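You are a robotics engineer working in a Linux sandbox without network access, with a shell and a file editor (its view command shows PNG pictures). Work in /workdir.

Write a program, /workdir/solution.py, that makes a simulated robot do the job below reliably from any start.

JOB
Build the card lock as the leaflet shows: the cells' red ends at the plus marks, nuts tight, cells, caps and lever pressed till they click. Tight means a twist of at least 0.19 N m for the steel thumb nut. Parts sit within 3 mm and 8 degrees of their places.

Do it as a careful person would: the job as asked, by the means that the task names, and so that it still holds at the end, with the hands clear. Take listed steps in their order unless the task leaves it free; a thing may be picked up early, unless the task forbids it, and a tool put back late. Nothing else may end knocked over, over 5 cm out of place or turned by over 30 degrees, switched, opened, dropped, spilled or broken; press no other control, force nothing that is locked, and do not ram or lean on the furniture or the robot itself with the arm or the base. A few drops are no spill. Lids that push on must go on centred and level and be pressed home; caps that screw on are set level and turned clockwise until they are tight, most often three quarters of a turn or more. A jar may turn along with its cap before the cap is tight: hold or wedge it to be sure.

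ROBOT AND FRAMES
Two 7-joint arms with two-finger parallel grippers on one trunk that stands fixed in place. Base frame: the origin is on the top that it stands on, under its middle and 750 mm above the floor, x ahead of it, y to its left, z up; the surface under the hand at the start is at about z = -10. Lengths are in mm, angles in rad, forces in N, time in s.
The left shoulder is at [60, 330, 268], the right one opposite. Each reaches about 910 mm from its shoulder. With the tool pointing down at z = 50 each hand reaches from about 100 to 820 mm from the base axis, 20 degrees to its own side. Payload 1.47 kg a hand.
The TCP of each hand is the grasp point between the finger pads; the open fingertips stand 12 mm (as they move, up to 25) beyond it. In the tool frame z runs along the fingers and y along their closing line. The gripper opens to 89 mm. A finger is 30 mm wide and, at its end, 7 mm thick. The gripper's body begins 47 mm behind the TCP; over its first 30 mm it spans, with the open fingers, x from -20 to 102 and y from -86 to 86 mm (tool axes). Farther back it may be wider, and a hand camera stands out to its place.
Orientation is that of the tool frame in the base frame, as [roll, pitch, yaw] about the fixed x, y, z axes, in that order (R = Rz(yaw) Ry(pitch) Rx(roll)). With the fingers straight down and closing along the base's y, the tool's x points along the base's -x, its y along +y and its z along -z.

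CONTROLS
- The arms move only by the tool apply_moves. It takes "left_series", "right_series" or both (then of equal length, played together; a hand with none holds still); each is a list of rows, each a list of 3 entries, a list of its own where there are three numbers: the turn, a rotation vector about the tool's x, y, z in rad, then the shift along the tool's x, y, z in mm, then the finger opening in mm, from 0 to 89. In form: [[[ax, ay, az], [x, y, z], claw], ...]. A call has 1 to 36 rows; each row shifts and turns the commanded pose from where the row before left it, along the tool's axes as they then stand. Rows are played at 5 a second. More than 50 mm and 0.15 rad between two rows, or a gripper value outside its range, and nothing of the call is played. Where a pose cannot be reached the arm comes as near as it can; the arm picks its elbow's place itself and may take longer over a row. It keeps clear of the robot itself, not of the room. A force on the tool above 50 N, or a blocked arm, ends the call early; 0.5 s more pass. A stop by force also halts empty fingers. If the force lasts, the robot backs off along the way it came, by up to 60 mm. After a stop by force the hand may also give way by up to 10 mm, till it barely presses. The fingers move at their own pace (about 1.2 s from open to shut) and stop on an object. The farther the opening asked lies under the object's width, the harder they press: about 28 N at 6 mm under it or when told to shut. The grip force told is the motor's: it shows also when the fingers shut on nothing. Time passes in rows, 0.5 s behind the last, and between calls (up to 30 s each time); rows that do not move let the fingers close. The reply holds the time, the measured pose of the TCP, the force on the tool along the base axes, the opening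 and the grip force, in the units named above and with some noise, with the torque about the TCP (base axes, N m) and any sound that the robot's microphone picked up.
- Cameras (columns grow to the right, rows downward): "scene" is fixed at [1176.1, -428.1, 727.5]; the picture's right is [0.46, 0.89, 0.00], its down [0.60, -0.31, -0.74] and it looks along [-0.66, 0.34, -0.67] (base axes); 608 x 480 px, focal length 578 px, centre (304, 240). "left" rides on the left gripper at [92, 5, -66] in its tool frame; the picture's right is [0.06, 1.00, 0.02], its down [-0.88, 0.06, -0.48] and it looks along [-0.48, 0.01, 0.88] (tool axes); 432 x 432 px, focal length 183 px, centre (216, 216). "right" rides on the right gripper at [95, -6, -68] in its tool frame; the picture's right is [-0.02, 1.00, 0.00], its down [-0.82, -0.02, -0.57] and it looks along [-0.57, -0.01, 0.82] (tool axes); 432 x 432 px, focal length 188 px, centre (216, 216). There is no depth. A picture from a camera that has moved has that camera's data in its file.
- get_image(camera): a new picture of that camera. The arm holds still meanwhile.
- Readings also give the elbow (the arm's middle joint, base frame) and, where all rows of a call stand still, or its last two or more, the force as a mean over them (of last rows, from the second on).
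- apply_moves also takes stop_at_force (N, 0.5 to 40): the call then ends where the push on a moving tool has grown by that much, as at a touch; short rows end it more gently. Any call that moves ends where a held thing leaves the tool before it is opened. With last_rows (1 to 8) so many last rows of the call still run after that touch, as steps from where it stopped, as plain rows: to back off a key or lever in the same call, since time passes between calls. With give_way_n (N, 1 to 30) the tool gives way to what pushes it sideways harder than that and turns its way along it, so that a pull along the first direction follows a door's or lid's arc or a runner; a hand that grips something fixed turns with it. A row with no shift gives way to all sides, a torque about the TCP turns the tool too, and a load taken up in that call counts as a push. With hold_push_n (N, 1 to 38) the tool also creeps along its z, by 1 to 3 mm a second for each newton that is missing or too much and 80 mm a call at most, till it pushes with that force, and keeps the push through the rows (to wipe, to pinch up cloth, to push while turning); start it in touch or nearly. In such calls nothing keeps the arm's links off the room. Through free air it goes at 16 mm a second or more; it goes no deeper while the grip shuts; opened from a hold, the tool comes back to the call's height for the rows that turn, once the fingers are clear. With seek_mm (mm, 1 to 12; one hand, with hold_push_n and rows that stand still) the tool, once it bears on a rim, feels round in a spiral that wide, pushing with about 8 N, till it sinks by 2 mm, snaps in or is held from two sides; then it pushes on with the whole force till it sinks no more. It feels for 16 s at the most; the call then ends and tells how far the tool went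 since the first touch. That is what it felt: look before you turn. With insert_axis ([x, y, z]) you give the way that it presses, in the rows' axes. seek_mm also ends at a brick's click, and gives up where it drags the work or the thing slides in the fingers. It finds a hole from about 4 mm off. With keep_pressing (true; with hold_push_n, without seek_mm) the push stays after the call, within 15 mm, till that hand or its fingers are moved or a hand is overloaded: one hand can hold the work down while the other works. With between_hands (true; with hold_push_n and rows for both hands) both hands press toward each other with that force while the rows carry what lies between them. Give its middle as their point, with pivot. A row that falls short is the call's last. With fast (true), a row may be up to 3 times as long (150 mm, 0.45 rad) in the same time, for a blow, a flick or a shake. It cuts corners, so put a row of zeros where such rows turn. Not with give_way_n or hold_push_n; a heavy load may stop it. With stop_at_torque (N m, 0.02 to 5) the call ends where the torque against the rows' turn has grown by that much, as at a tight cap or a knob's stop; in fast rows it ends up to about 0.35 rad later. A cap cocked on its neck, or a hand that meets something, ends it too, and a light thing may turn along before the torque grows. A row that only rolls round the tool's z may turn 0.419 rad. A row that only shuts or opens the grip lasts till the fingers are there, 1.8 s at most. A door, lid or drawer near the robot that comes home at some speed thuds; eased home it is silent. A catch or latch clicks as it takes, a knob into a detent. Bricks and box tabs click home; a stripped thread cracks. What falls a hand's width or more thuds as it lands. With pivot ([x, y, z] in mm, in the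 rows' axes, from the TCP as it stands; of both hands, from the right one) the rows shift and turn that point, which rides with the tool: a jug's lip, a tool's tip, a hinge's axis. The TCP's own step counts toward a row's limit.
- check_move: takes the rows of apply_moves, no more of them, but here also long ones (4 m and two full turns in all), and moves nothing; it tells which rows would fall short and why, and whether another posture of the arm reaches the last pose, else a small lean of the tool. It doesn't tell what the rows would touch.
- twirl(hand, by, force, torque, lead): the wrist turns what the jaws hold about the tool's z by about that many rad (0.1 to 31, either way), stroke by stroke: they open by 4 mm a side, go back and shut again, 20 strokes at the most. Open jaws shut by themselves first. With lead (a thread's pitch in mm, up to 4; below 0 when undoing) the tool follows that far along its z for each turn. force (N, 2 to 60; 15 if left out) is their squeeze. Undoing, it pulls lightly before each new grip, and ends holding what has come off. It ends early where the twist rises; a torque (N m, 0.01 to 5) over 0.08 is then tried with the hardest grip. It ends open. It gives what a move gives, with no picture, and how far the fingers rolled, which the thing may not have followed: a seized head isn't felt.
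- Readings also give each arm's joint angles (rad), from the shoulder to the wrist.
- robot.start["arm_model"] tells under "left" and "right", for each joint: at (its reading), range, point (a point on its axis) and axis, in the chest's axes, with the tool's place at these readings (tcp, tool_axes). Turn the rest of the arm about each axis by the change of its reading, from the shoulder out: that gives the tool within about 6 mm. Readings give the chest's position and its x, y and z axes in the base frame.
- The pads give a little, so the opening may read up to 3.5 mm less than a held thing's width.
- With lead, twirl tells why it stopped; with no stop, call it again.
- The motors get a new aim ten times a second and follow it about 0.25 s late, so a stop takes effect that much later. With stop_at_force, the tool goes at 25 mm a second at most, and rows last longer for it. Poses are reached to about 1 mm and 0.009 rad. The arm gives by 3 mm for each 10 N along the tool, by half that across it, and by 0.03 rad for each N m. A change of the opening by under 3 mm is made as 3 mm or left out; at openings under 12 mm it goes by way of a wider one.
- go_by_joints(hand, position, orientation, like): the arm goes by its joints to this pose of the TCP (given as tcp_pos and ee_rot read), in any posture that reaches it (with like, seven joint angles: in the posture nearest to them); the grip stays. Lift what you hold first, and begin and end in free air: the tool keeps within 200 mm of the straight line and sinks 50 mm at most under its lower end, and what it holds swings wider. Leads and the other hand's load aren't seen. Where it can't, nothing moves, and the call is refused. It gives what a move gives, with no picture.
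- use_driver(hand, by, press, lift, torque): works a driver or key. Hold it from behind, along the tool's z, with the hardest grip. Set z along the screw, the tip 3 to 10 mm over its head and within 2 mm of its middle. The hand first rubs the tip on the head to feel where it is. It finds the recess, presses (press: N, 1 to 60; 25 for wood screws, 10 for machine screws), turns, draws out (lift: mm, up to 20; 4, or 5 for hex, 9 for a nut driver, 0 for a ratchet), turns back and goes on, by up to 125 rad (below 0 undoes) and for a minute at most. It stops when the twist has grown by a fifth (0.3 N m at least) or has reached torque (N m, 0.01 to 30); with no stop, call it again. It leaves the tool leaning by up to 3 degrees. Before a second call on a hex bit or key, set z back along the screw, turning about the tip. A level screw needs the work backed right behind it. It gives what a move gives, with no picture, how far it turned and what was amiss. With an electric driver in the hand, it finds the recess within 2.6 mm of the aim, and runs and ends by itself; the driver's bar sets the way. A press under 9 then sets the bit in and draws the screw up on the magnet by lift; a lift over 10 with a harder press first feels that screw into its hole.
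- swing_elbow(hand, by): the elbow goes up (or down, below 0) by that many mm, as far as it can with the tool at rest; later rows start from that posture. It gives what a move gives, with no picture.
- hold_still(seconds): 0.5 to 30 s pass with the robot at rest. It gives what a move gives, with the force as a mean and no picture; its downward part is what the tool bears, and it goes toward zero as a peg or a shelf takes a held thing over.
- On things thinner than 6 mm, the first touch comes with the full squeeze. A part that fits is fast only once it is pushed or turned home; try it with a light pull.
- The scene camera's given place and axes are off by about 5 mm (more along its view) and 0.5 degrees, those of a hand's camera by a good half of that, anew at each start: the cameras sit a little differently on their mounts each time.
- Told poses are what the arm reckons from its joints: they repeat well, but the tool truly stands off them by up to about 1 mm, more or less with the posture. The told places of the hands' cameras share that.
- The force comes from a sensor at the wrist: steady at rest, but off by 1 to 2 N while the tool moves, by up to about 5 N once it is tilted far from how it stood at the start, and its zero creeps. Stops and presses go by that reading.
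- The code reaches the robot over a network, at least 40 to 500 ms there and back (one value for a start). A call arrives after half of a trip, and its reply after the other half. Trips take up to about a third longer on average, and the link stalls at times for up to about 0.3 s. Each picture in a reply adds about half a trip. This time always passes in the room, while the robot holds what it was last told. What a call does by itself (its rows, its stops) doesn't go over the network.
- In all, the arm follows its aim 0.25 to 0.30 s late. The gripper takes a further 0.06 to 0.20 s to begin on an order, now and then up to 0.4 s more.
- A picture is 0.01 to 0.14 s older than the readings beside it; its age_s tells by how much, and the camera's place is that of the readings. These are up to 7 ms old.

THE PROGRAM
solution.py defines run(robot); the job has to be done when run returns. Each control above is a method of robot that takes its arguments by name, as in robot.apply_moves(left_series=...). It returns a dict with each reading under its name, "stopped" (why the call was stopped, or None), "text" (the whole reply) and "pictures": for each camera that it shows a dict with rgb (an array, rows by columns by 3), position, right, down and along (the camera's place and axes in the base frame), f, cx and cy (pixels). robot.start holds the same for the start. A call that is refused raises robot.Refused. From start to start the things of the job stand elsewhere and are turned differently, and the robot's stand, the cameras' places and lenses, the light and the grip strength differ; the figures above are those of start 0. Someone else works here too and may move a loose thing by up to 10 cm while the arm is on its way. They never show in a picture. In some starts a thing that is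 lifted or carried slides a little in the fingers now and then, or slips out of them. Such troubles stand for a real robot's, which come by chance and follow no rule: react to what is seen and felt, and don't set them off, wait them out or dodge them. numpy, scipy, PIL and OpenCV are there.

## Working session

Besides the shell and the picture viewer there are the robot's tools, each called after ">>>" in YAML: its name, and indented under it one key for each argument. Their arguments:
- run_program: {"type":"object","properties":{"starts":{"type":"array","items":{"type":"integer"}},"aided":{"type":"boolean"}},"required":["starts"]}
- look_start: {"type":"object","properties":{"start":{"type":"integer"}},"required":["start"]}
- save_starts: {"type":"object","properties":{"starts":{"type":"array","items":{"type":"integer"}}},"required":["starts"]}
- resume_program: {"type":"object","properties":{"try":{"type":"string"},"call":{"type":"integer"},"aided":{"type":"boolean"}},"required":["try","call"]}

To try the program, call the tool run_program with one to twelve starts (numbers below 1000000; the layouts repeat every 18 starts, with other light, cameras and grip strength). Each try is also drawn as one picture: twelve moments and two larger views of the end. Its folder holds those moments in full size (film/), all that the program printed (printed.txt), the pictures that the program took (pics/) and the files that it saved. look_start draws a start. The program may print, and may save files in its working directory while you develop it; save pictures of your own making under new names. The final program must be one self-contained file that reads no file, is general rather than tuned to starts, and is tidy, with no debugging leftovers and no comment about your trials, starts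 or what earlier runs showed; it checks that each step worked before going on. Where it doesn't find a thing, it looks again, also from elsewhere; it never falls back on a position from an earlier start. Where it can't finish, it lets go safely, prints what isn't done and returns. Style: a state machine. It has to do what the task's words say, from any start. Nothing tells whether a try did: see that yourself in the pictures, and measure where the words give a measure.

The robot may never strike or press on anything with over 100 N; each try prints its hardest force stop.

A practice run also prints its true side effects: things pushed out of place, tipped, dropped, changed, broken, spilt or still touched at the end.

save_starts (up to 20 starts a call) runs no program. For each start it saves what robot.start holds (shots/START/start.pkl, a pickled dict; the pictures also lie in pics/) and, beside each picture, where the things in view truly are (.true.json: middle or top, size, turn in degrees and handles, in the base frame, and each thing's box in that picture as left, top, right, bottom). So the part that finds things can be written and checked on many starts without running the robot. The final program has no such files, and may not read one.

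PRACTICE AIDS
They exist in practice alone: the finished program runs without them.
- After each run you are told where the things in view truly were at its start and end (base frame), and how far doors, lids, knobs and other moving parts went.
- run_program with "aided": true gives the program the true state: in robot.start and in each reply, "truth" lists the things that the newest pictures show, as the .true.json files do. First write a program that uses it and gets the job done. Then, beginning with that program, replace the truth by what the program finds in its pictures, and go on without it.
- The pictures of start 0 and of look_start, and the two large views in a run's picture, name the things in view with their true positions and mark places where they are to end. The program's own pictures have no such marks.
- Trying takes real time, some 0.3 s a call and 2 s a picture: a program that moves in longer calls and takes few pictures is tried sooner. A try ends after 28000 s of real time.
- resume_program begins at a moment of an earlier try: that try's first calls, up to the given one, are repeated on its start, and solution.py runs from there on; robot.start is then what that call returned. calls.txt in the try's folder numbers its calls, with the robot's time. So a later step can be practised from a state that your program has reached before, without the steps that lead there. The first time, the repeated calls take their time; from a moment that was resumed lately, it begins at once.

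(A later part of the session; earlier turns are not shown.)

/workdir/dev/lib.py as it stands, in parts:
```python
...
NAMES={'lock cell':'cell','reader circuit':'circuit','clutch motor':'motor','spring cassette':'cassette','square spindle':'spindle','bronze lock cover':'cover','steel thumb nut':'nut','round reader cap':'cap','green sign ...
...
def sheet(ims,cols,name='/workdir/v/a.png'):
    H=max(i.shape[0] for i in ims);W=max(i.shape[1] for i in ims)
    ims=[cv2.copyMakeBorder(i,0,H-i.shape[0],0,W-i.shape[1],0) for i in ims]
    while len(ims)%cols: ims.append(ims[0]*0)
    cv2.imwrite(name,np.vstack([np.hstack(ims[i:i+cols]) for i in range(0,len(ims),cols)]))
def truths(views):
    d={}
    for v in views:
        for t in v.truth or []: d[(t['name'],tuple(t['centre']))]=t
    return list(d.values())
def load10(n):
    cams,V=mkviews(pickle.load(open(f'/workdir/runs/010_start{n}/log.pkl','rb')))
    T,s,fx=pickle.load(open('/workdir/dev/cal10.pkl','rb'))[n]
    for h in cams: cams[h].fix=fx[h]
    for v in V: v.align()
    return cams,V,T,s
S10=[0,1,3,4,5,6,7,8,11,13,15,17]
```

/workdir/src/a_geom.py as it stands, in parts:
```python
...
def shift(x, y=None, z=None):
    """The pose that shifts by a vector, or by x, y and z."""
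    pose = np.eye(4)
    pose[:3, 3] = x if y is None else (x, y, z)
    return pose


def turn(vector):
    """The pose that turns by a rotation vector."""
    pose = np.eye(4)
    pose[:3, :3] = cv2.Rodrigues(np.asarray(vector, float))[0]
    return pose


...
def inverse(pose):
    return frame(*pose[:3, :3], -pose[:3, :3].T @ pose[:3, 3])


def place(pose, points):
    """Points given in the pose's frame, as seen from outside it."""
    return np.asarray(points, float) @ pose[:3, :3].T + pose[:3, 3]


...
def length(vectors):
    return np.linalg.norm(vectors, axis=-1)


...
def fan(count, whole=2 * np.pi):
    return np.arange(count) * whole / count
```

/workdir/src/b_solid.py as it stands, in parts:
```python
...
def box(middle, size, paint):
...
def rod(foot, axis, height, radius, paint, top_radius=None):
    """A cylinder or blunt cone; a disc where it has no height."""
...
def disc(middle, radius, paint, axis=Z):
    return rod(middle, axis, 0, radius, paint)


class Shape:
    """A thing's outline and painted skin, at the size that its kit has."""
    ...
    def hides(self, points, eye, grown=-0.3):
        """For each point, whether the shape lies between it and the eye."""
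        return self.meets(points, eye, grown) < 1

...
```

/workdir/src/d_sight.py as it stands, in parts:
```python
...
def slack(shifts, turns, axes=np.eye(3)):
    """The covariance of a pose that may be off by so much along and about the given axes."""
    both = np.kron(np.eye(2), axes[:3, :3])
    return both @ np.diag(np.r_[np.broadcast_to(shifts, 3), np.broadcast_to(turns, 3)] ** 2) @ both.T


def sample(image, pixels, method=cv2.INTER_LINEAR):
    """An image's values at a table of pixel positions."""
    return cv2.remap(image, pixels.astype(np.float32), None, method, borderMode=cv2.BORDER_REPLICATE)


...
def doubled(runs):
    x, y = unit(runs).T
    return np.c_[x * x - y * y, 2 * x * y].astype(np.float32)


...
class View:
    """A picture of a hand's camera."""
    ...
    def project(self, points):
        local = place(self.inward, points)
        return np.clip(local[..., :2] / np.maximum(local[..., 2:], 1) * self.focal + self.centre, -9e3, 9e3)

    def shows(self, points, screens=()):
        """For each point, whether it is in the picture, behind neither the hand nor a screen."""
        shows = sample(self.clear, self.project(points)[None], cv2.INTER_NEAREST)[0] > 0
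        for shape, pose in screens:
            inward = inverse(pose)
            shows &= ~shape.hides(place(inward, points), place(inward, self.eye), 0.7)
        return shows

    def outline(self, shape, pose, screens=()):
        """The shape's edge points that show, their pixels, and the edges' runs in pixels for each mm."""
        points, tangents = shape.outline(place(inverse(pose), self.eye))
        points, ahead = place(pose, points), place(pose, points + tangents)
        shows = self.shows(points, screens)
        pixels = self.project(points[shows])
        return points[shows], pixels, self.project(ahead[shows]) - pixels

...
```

View /workdir/v/a.png

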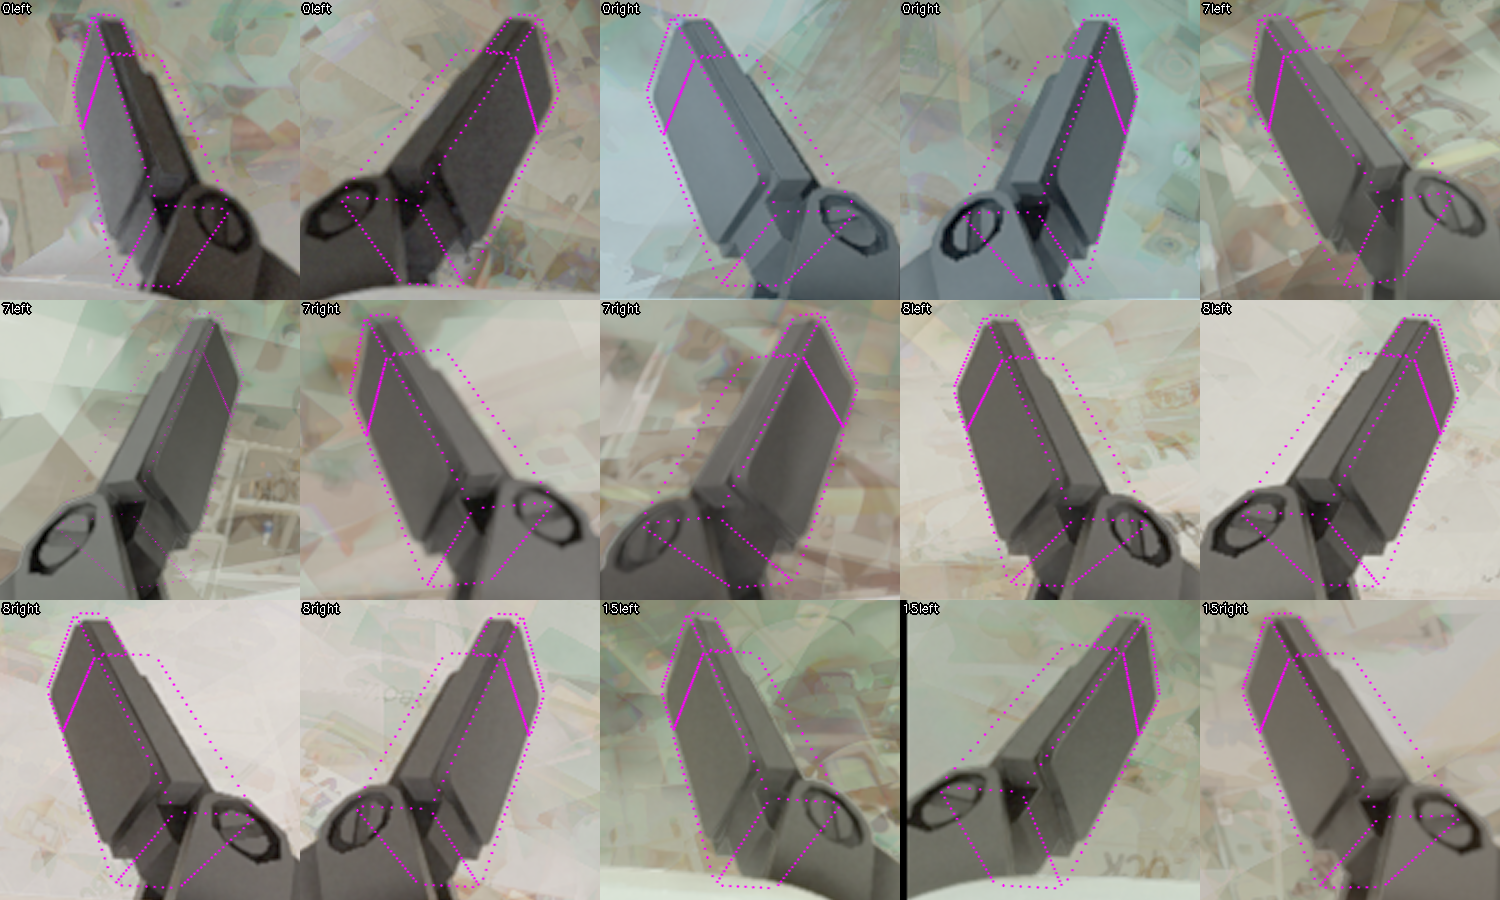

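```bash
cd /workdir && cat > /tmp/b.py <<'E'
exec(open('/workdir/dev/lib.py').read())
def edge(sh,T,V,scr=()):
    o=[]
    for v in V:
        P,uv,r=v.outline(sh,T,scr)
        if len(P): o.append((sample(v.grain,uv[None])[0]*doubled(r)).sum(1))
    return np.concatenate(o).mean() if o else 0
REF={}; fing=[]
for n in S10:
    cams,V,C,s=load10(n); TT=truths(V); REF[n]=[]; out=''
    for h in cams:
        vs=[v for v in V if v.side==h]; v=View(dict(rgb=np.median([u.image for u in vs],0),f=vs[2].focal,cx=216,cy=216,right=vs[2].told[:3,0],down=vs[2].told[:3,1],along=vs[2].told[:3,2],position=vs[2].told[:3,3]),cams[h],89); v.clear[:]=1
        sh=Shape([box((0,a*48,-7.6),(29,6.3,38),'k') for a in SIGNS]); F=inverse(v.tool)@fit(sh,v.tool,[v],slack(2,.001),(1.5,1,1,1,1)); fing.append(F[:3,3])
    for t in TT:
        k=NAMES.get(t['name'])
        if k in(None,'chassis'): continue
        sh=Shape(SOLIDS[k],s); c=np.array(t['centre'])
        vs=sorted([v for v in V if v.shows(c[None],[(Shape(SOLIDS['chassis'][:1],s),C)])[0]],key=lambda v:length(v.eye-c))[:5]
        Y0=turn(Z*np.radians(t['yaw'])); H=[Y0]
        if k=='lever': H=[Y0@turn(Z*a)@turn(X*p)@turn(Y*b) for a in fan(4) for b in((np.pi/2,-np.pi/2) if t['tilt']>45 else (0,)) for p in(-.15,0,.15)]
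        elif t['tilt'] and k!='cell': H=[turn(turn(Z*a)[:3,0]*np.radians(t['tilt']))@Y0 for a in fan(8)]
        H=[shift(c)@h@shift(-sh.middle) for h in H]; H=sorted(H,key=lambda T:-edge(sh,T,vs))[:3]
        H=[fit(sh,T,vs,slack(1,(.1,.1,.1) if len(H)>1 else (.001,.001,.03))) for T in H]; T=max(H,key=lambda T:edge(sh,T,vs))
        REF[n].append((k,T)); out+=f" {k[:4]}{'*' if t['tilt'] and k!='cell' else ''} {edge(sh,T,vs[:2]):.2f}/{length(place(T,sh.middle)-c):.1f}"
    print(n,out)
print(np.mean(fing,0),np.std(fing,0))
pickle.dump(REF,open('dev/ref10.pkl','wb'))
E
export OMP_NUM_THREADS=1; python /tmp/b.py
```

```text
0  cass 0.67/0.7 spin 0.33/0.8 moto 0.51/1.1 circ 0.57/1.0 cove 0.74/1.1 cell 0.39/0.7 cell 0.37/1.5 cell 0.45/1.1 cell 0.52/1.0 nut 0.44/0.6 nut 0.53/0.8 cap 0.44/0.8 lens 0.52/1.1 leve* 0.58/0.8
1  cass 0.65/0.6 spin 0.39/0.8 moto 0.46/0.8 circ 0.57/0.9 cove 0.73/0.5 cell 0.48/1.0 cell 0.55/0.7 cell 0.50/1.0 cell 0.52/1.5 nut 0.50/0.4 nut 0.61/1.0 cap* 0.41/1.1 lens 0.57/1.4 leve* 0.57/1.3
3  cass 0.67/1.5 spin 0.62/1.3 moto 0.49/1.1 circ 0.53/1.8 cove 0.73/1.3 cell 0.44/1.5 cell 0.47/0.9 cell 0.43/1.4 cell 0.49/1.4 nut 0.53/0.5 nut 0.53/0.9 cap 0.37/0.8 lens 0.64/1.1 leve* 0.51/2.6
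4  cass 0.74/0.8 spin 0.32/0.5 moto 0.61/0.5 circ* 0.53/0.9 cove 0.79/0.2 cell 0.56/0.9 cell 0.53/0.6 cell 0.54/0.9 cell 0.55/0.3 nut* 0.40/0.4 nut 0.62/0.8 cap 0.51/0.9 lens 0.64/1.5 leve* 0.51/0.7
5  cass 0.59/0.8 spin 0.32/0.5 moto 0.60/0.5 circ* 0.54/0.5 cove 0.78/0.4 cell 0.48/1.1 cell 0.46/0.9 cell 0.49/1.3 cell 0.49/1.1 nut 0.50/0.7 nut 0.54/0.9 cap 0.66/0.6 lens 0.53/0.6 leve* 0.42/0.9
6  cass 0.65/1.4 spin 0.40/0.5 moto 0.55/0.7 circ 0.55/1.1 cove 0.69/0.7 cell 0.52/0.9 cell 0.53/1.4 cell 0.48/1.3 cell 0.51/1.6 nut 0.52/0.6 nut 0.61/0.6 cap 0.65/0.6 lens 0.66/1.0 leve* 0.56/0.8
7  cass 0.66/0.6 spin 0.47/0.5 moto 0.57/0.5 circ 0.54/0.7 cove* 0.70/1.0 cell 0.42/0.9 cell 0.44/0.2 cell 0.39/1.0 cell 0.39/1.5 nut 0.44/1.1 nut 0.60/0.6 cap 0.47/0.3 lens 0.53/0.9 leve* 0.53/0.9
8  cass 0.64/0.7 spin 0.58/0.1 moto 0.60/0.7 circ 0.57/0.7 cove 0.75/1.0 cell 0.54/1.2 cell 0.53/1.5 cell 0.52/1.4 cell 0.51/1.7 nut 0.51/1.5 nut 0.52/1.5 cap 0.56/1.5 lens 0.57/0.7 leve* 0.52/1.0
11  cass 0.65/0.6 spin 0.42/0.8 moto 0.58/0.1 circ 0.51/0.4 cove 0.73/0.4 cell 0.55/1.5 cell 0.55/0.9 cell 0.49/1.2 cell 0.54/1.2 nut 0.55/0.6 nut 0.66/0.9 cap 0.71/0.6 lens 0.60/0.8 leve* 0.44/1.1
13  cass 0.65/0.9 spin 0.53/1.2 moto 0.50/0.7 circ* 0.52/1.0 cove* 0.68/0.9 cell 0.44/1.1 cell 0.47/0.6 cell 0.40/0.9 cell 0.41/1.0 nut* 0.18/0.7 nut 0.62/0.8 cap 0.34/0.5 lens 0.57/0.6 leve* 0.56/1.6
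15  cass* 0.55/1.3 spin 0.21/1.0 moto 0.42/1.4 circ* 0.44/1.0 cove* 0.70/1.1 cell 0.36/1.2 cell 0.43/0.9 cell 0.41/1.5 cell 0.44/1.4 nut 0.43/1.2 nut 0.58/1.0 cap 0.39/0.6 lens 0.63/0.7 leve* 0.57/0.3
17  cass 0.67/1.0 spin 0.43/0.8 moto 0.54/0.2 circ 0.55/0.6 cove* 0.71/0.5 cell 0.46/1.3 cell 0.48/1.3 cell 0.48/1.2 cell 0.50/1.1 nut 0.41/0.4 nut 0.67/0.7 cap 0.46/0.5 lens 0.67/1.5 leve 0.56/0.3
[-0.12  0.08 -0.06] [0.44 0.18 0.22]
```

```bash
cd /workdir && cat > /tmp/c.py <<'E'
exec(open('/workdir/dev/lib.py').read())
REF=pickle.load(open('dev/ref10.pkl','rb'))
def cast(image):
    px=image[::3,::3].reshape(-1,3); px=px[(px.min(1)>60)&(px.max(1)<250)]
    lg=np.log(px); lg-=lg.mean(1,keepdims=True); c=np.zeros(3)
    for r in(.15,.1,.06,.04,.04): c=np.median(lg[length(lg-c)<r],0)
    return c
D={}
for n in S10:
    cams,V,C,s=load10(n); SH={k:Shape(SOLIDS[k],s) for k in SOLIDS}
    for h in cams:
        cs=np.array([cast(v.image) for v in V if v.side==h]); cams[h].cast=np.median(cs,0); print(n,h,cams[h].cast,cs.std(0),cs[0]-cams[h].cast)
    for v in V:
        hsv=cv2.cvtColor((v.image/np.exp(v.camera.cast)).astype(np.float32),cv2.COLOR_RGB2HSV); hsv[...,0]=(hsv[...,0]+60)%360-60
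        g=np.array([[x,y,0] for x in range(-300,301,60) for y in range(-180,101,40)]); P=place(C,g*s); ok=v.shows(P,[(SH['chassis'],C)]+[(SH[k],T) for k,T in REF[n]])
        if ok.sum(): D.setdefault('mat',[]).extend(sample(hsv,v.project(P[ok])[None])[0][::4])
        for k,T in REF[n]+[('chassis',C)]:
            sh=SH[k]
            if length(v.eye-T[:3,3])>380: continue
            ok=~sh.hides(sh.skin,place(inverse(T),v.eye))&v.shows(place(T,sh.skin))
            if ok.sum()<20: continue
            c=sample(hsv,v.project(place(T,sh.skin))[None],cv2.INTER_NEAREST)[0]
            for p in set(sh.paints):
                m=ok&(sh.paints==p)
                if p and m.sum()>8: D.setdefault(k+' '+p,[]).append(np.median(c[m],0))
for k,a in sorted(D.items()):
    a=np.array(a); q=np.percentile(a,[2,15,50,85,98],axis=0); print(f'{k:16}',len(a),'h',q[:,0].round(),'s',q[:,1],'v',q[:,2].round())
E
export OMP_NUM_THREADS=1; python /tmp/c.py
```

```text
0 left [-0.02  0.01  0.01] [0.03 0.   0.03] [-0. -0.  0.]
0 right [-0.12  0.05  0.07] [0.07 0.02 0.08] [-0.02 -0.    0.03]
1 left [ 0.1  -0.04 -0.07] [0.03 0.01 0.03] [-0.    0.01  0.01]
1 right [ 0.08  0.03 -0.11] [0.02 0.01 0.01] [-0.03  0.01  0.02]
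3 left [ 0.07 -0.01 -0.06] [0.03 0.03 0.01] [ 0.01 -0.   -0.  ]
3 right [ 0.08 -0.03 -0.05] [0.05 0.05 0.  ] [ 0. -0. -0.]
4 left [ 0.12 -0.02 -0.11] [0.04 0.04 0.05] [0.   0.01 0.  ]
4 right [ 0.08  0.01 -0.11] [0.04 0.04 0.02] [-0.02 -0.01  0.03]
5 left [ 0.08  0.03 -0.11] [0.01 0.01 0.01] [-0.  0.  0.]
5 right [ 0.05  0.01 -0.07] [0.02 0.03 0.01] [-0.   -0.    0.01]
6 left [ 0.06 -0.03 -0.04] [0.04 0.01 0.04] [ 0.    0.02 -0.  ]
6 right [ 0.02  0.05 -0.07] [0.02 0.01 0.02] [-0.01  0.    0.02]
7 left [ 0.    0.05 -0.05] [0.   0.   0.01] [ 0.    0.   -0.01]
7 right [ 0.04  0.02 -0.05] [0.01 0.01 0.01] [ 0.  0. -0.]
8 left [ 0.04  0.02 -0.07] [0.01 0.   0.01] [-0.   -0.    0.01]
8 right [ 0.05 -0.   -0.05] [0.01 0.   0.01] [-0.01 -0.    0.01]
11 left [ 0.05 -0.02 -0.03] [0.02 0.   0.02] [-0.01 -0.    0.02]
11 right [ 0.04 -0.02 -0.01] [0.02 0.   0.02] [-0.  0.  0.]
13 left [ 0.01 -0.02 -0.04] [0.05 0.05 0.04] [ 0.05 -0.01  0.01]
13 right [ 0.04 -0.   -0.03] [0.03 0.03 0.03] [-0. -0.  0.]
15 left [-0.    0.07 -0.07] [0.02 0.   0.02] [-0.01 -0.    0.01]
15 right [ 0.03  0.01 -0.04] [0.01 0.   0.01] [-0. -0.  0.]
17 left [ 0.04  0.03 -0.06] [0.03 0.03 0.01] [-0.01 -0.    0.01]
17 right [ 0.06 -0.03 -0.03] [0.03 0.01 0.04] [-0.  0. -0.]
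cap black        68 h [ 15.  32.  58. 103. 146.] s [0.04 0.09 0.2  0.28 0.43] v [ 9. 23. 42. 61. 75.]
cassette brass   101 h [27. 33. 40. 46. 48.] s [0.46 0.55 0.72 0.84 0.9 ] v [ 29.  47.  77. 110. 135.]
cell blue        349 h [204. 208. 211. 217. 220.] s [0.32 0.46 0.56 0.65 0.73] v [ 32.  54. 112. 161. 202.]
cell red         337 h [-10.  -3.   5.  14.  18.] s [0.27 0.35 0.49 0.72 0.91] v [ 36.  63. 147. 190. 214.]
chassis black    166 h [  6.  19.  26.  32. 141.] s [0.12 0.19 0.26 0.37 0.53] v [11. 20. 28. 47. 73.]
chassis brass    174 h [24. 28. 33. 36. 40.] s [0.24 0.41 0.5  0.63 0.76] v [ 22.  40.  60.  86. 115.]
chassis red      163 h [-10.  -4.   0.   7.  10.] s [0.47 0.54 0.62 0.72 0.82] v [ 59.  74. 113. 153. 195.]
chassis steel    186 h [-8. 16. 27. 35. 46.] s [0.05 0.06 0.1  0.16 0.27] v [ 34.  47.  66.  91. 129.]
chassis wood     187 h [22. 26. 30. 34. 37.] s [0.36 0.43 0.59 0.76 0.91] v [ 57.  88. 130. 180. 235.]
circuit black    39 h [107. 115. 128. 135. 143.] s [0.45 0.49 0.56 0.64 0.73] v [32. 43. 59. 71. 87.]
circuit brass    34 h [22. 23. 25. 30. 31.] s [0.49 0.53 0.62 0.71 0.78] v [ 95. 108. 126. 156. 172.]
circuit green    40 h [135. 140. 145. 150. 152.] s [0.4  0.47 0.57 0.69 0.82] v [ 81.  95. 110. 137. 149.]
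cover black      131 h [11. 18. 25. 33. 83.] s [0.43 0.77 0.87 0.95 0.99] v [ 2.  4. 10. 31. 45.]
cover bronze     153 h [24. 28. 33. 36. 39.] s [0.5  0.63 0.74 0.82 0.88] v [45. 53. 64. 82. 98.]
lens lime        63 h [114. 119. 125. 134. 141.] s [0.27 0.33 0.38 0.54 0.67] v [ 88. 124. 153. 182. 190.]
lever black      18 h [ 33.  44.  73. 140. 169.] s [0.03 0.04 0.08 0.17 0.34] v [ 13.  31.  66. 111. 129.]
lever steel      67 h [ 37.  46.  82. 154. 193.] s [0.03 0.04 0.08 0.12 0.19] v [ 62.  81. 107. 123. 145.]
mat              2259 h [ 63.  97. 127. 144. 157.] s [0.12 0.15 0.19 0.26 0.42] v [ 18.  42.  88. 131. 163.]
motor orange     139 h [12. 18. 22. 25. 28.] s [0.5  0.65 0.84 0.92 0.96] v [ 23.  37.  95. 154. 199.]
motor steel      131 h [10. 16. 22. 28. 32.] s [0.14 0.26 0.4  0.52 0.65] v [ 40.  57. 101. 143. 171.]
nut steel        167 h [ 24.  35.  49.  93. 176.] s [0.03 0.06 0.09 0.15 0.28] v [ 46.  64.  90. 117. 140.]
spindle steel    42 h [ 28.  60. 117. 137. 142.] s [0.1  0.12 0.15 0.2  0.41] v [ 50.  71.  94. 112. 129.]
```

```bash
cd /workdir && python - <<'E'
s=open('/tmp/c.py').read()
s=s.replace("c=np.zeros(3)","c=np.array([.04,0,-.04])").replace("px.min(1)>60","px.min(1)>np.percentile(px.min(1),60)").replace("; print(n,h,cams[h].cast,cs.std(0),cs[0]-cams[h].cast)","; E.append([cs.std(0).max(),abs(cs[0]-cams[h].cast).max()])").replace("D={}","D={};E=[]")
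s=s.replace("hsv=cv2.cvtColor((v.image/np.exp(v.camera.cast)).astype(np.float32),cv2.COLOR_RGB2HSV);","lg=np.log(v.image/np.exp(v.camera.cast)+100).astype(np.float32); hsv=cv2.cvtColor(lg,cv2.COLOR_RGB2HSV); hsv[...,1]*=hsv[...,2]; lum=lg.mean(2); hsv[...,2]=lum-cv2.blur(lum,(41,41)); hsv=np.dstack([hsv,lg@np.float32([-.55,1,-.45])]);")
s=s.replace("'v',q[:,2].round())","'v',q[:,2],'g',(q[:,3]*100).round())")+"print(np.array(E).T)\n"
open('/tmp/c.py','w').write(s)
E
export OMP_NUM_THREADS=1; python /tmp/c.py
```

```text
cap black        68 h [ 19.  35.  77. 126. 156.] s [0.01 0.02 0.05 0.08 0.09] v [-0.32 -0.28 -0.22 -0.16 -0.11] g [-1. -0.  1.  3.  5.]
cassette brass   101 h [29. 35. 43. 48. 52.] s [0.16 0.23 0.32 0.39 0.46] v [-0.24 -0.17 -0.09 -0.04  0.01] g [-2.  1.  6.  9. 11.]
cell blue        349 h [201. 205. 208. 213. 216.] s [0.11 0.21 0.31 0.4  0.48] v [-0.19 -0.08  0.01  0.06  0.14] g [-3. -1.  2.  4.  6.]
cell red         337 h [-11.  -4.   6.  16.  23.] s [0.15 0.22 0.3  0.42 0.54] v [-0.22 -0.1   0.04  0.15  0.24] g [-24. -19. -14. -10.  -6.]
chassis black    166 h [  6.  18.  27.  32. 211.] s [0.03 0.04 0.05 0.07 0.09] v [-0.29 -0.25 -0.19 -0.14 -0.12] g [-2. -1. -0. -0.  0.]
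chassis brass    174 h [24. 29. 35. 39. 42.] s [0.05 0.15 0.2  0.26 0.35] v [-0.25 -0.18 -0.11 -0.07 -0.03] g [-2. -1.  0.  2.  3.]
chassis red      163 h [-16.  -5.   1.   8.  12.] s [0.23 0.29 0.38 0.45 0.53] v [-0.02  0.01  0.04  0.07  0.1 ] g [-28. -23. -19. -15. -12.]
chassis steel    186 h [ -3.  19.  28.  36. 214.] s [0.02 0.03 0.04 0.06 0.09] v [-0.07 -0.04 -0.02  0.    0.01] g [-2. -1. -0.  0.  1.]
chassis wood     187 h [23. 29. 33. 37. 40.] s [0.25 0.31 0.36 0.45 0.54] v [-0.07  0.06  0.12  0.18  0.21] g [-6. -2.  0.  3.  5.]
circuit black    39 h [103. 113. 127. 136. 154.] s [0.09 0.13 0.21 0.26 0.29] v [-0.36 -0.31 -0.24 -0.19 -0.16] g [ 4.  8. 12. 17. 24.]
circuit brass    34 h [24. 26. 29. 33. 35.] s [0.31 0.36 0.42 0.49 0.56] v [-0.11 -0.09  0.03  0.08  0.11] g [-5. -5. -3.  0.  1.]
circuit green    40 h [137. 141. 147. 154. 161.] s [0.21 0.28 0.33 0.4  0.49] v [-0.15 -0.11 -0.08 -0.04 -0.03] g [18. 23. 26. 33. 38.]
cover black      131 h [12. 19. 26. 34. 94.] s [0.01 0.03 0.08 0.21 0.29] v [-0.45 -0.34 -0.26 -0.19 -0.14] g [-3. -2. -1. -0.  2.]
cover bronze     153 h [26. 31. 35. 39. 42.] s [0.21 0.27 0.34 0.41 0.46] v [-0.14 -0.08 -0.04 -0.    0.01] g [-3. -1.  1.  4.  6.]
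lens lime        63 h [112. 117. 125. 135. 162.] s [0.2  0.23 0.28 0.35 0.42] v [-0.08  0.02  0.12  0.2   0.25] g [16. 21. 25. 32. 40.]
lever black      18 h [ 32.  43.  70. 131. 154.] s [0.01 0.02 0.03 0.05 0.08] v [-0.52 -0.42 -0.19  0.05  0.1 ] g [-1.  0.  1.  3.  3.]
lever steel      67 h [ 25.  46.  69. 153. 204.] s [0.02 0.02 0.04 0.07 0.11] v [-0.12 -0.02  0.05  0.08  0.12] g [-1.  0.  1.  3.  6.]
mat              2259 h [ 60.  95. 126. 145. 173.] s [0.04 0.07 0.09 0.11 0.21] v [-0.25 -0.1   0.    0.04  0.11] g [ 2.  5.  7.  9. 11.]
motor orange     139 h [13. 20. 25. 29. 33.] s [0.17 0.27 0.43 0.58 0.73] v [-0.2  -0.13 -0.05  0.05  0.12] g [-11.  -7.  -6.  -3.  -0.]
motor steel      131 h [10. 17. 24. 30. 33.] s [0.08 0.13 0.2  0.29 0.36] v [-0.08  0.03  0.09  0.16  0.24] g [-9. -5. -3. -1.  0.]
nut steel        167 h [ 23.  36.  50.  93. 206.] s [0.01 0.03 0.05 0.08 0.14] v [-0.1  -0.04  0.01  0.08  0.19] g [-1.  0.  1.  2.  3.]
spindle steel    42 h [ 32.  53. 114. 137. 152.] s [0.04 0.05 0.07 0.09 0.25] v [-0.28 -0.21 -0.13 -0.08 -0.02] g [-0.  2.  5.  6.  7.]
[[0.03 0.07 0.04 0.02 0.03 0.01 0.04 0.02 0.   0.01 0.04 0.02 0.01 0.03 0.01 0.01 0.02 0.02 0.05 0.03 0.02 0.02 0.01 0.03]
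 [0.   0.15 0.01 0.01 0.01 0.   0.   0.03 0.   0.   0.02 0.02 0.01 0.01 0.01 0.01 0.01 0.01 0.05 0.02 0.   0.01 0.01 0.01]]
```

```bash
cd /workdir && cat > /tmp/d.py <<'E'
exec(open('/workdir/dev/lib.py').read())
import warnings; warnings.simplefilter('ignore')
ims=[]
x,y=np.meshgrid(np.arange(-370,370,1.),np.arange(140,-230,-1.))
for n in S10:
    cams,V,C,s=load10(n); P=place(C,np.dstack([x,y,x*0+3])*s); A=0;W=0
    for v in V:
        uv=v.project(P); w=sample(v.clear,uv,cv2.INTER_NEAREST)*((v.eye[2]-C[2,3])/length(P-v.eye))**30+1e-30
        A=A+w[...,None]*sample(v.image,uv); W=W+w[...,None]
    ims.append((255*(A/W/255)**.7).astype(np.uint8)[...,::-1])
sheet([np.median(ims,0).astype(np.uint8),ims[1],ims[6],ims[11]],2)
E
export OMP_NUM_THREADS=1; python /tmp/d.py
```

```text
(no output)
```

View /workdir/v/a.png

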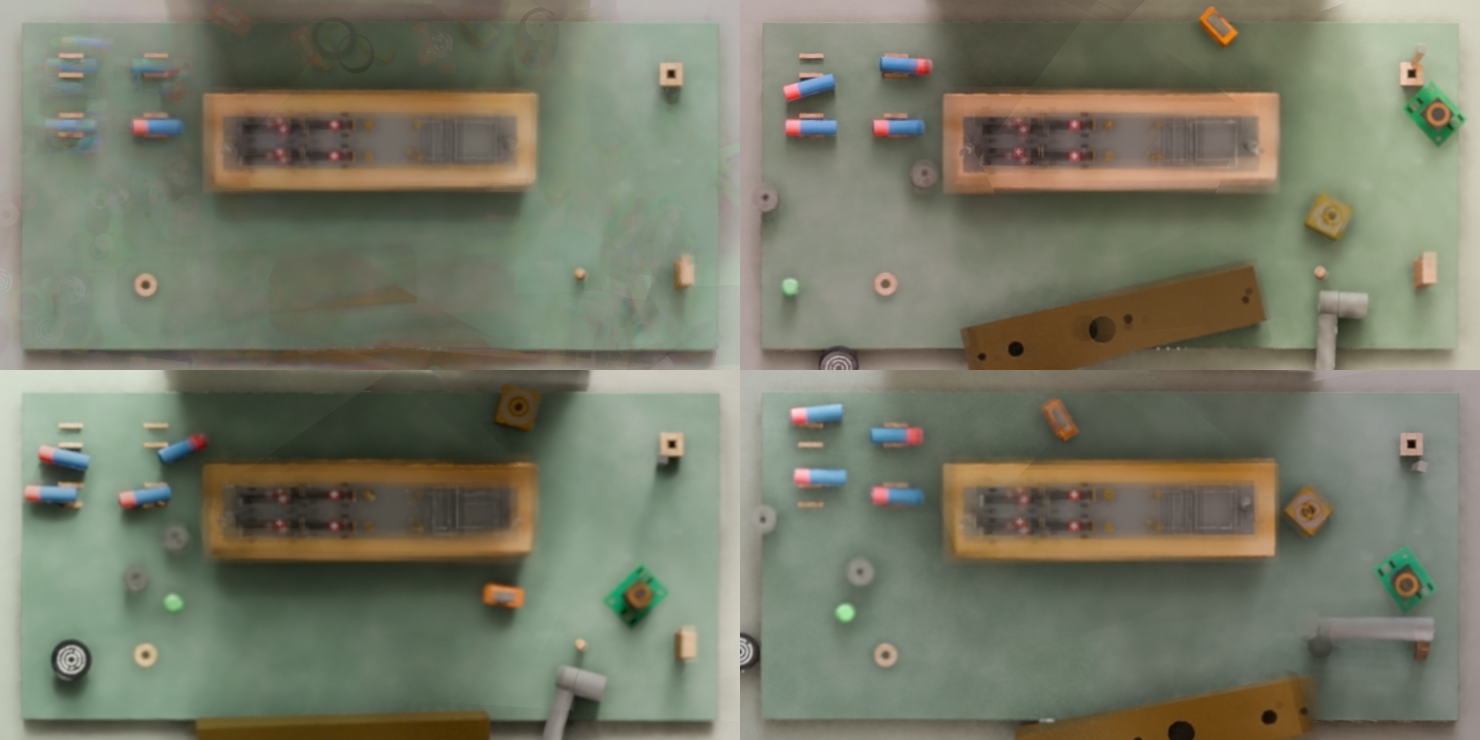

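```bash
cd /workdir && cat > /tmp/d.py <<'E'
exec(open('/workdir/dev/lib.py').read())
from scipy.optimize import minimize
DS=[load10(n) for n in S10[1:9]]
def sc(sol,c):
    o=[];sh=Shape(sol)
    for cams,V,C,s in DS:
        T=C@np.diag([s,s,s,1]); w=place(T,c)
        for v in sorted([v for v in V if v.shows(w[None])[0]],key=lambda v:length(v.eye-w))[:4]:
            P,t=sh.outline(place(inverse(C),v.eye)/s); uv=v.project(place(T,P)); r=v.project(place(T,P+t))-uv
            o.append((sample(v.grain,uv[None])[0]*doubled(r)).sum(1).mean())
    return np.mean(o)
for nm,f,x in [('socket',lambda x,y,w,h:[box((x,y,h/2),(w,w,h),'w')],[300,65,22,14]),('block',lambda x,y,w,l,h:[box((x,y,h/2),(w,l,h),'w')],[310,-135,14,28,27]),
 ('peg',lambda x,y,r,h:[rod((x,y,0),Z,h,r,'w')],[210,-135,5,8]),('ring',lambda x,y,r,h:[rod((x,y,0),Z,h,r,'w'),disc((x,y,h),4.5,'k')],[-225,-145,11,4]),
 ('rail',lambda x,y,d,l,w,h:[box((x,y+a*d,h/2),(l,w,h),'w') for a in SIGNS],[-300,75,9.5,24,3,3]),('rail',lambda x,y,d,l,w,h:[box((x,y+a*d,h/2),(l,w,h),'w') for a in SIGNS],[-215,15,9.5,24,3,3])]:
    x=np.array(x,float); r=minimize(lambda p:-sc(f(*p),[p[0],p[1],5]),x,method='Nelder-Mead',options=dict(maxfev=120,initial_simplex=np.vstack([x,x+np.eye(len(x))*1.2]))); print(nm,r.x,round(r.fun,2))
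E
export OMP_NUM_THREADS=1; python /tmp/d.py
```

```text
socket [300.    65.11  21.15  13.78] -0.51
block [ 309.91 -134.86   12.15   27.1    26.81] -0.55
peg [ 209.86 -134.24    5.23   13.71] -0.52
ring [-224.78 -144.31   11.05    4.11] -0.61
rail [-300.5    75.68    9.77   23.52    4.54    1.86] -0.59
rail [-215.65   15.25    9.81   23.17    5.11    1.89] -0.59
```

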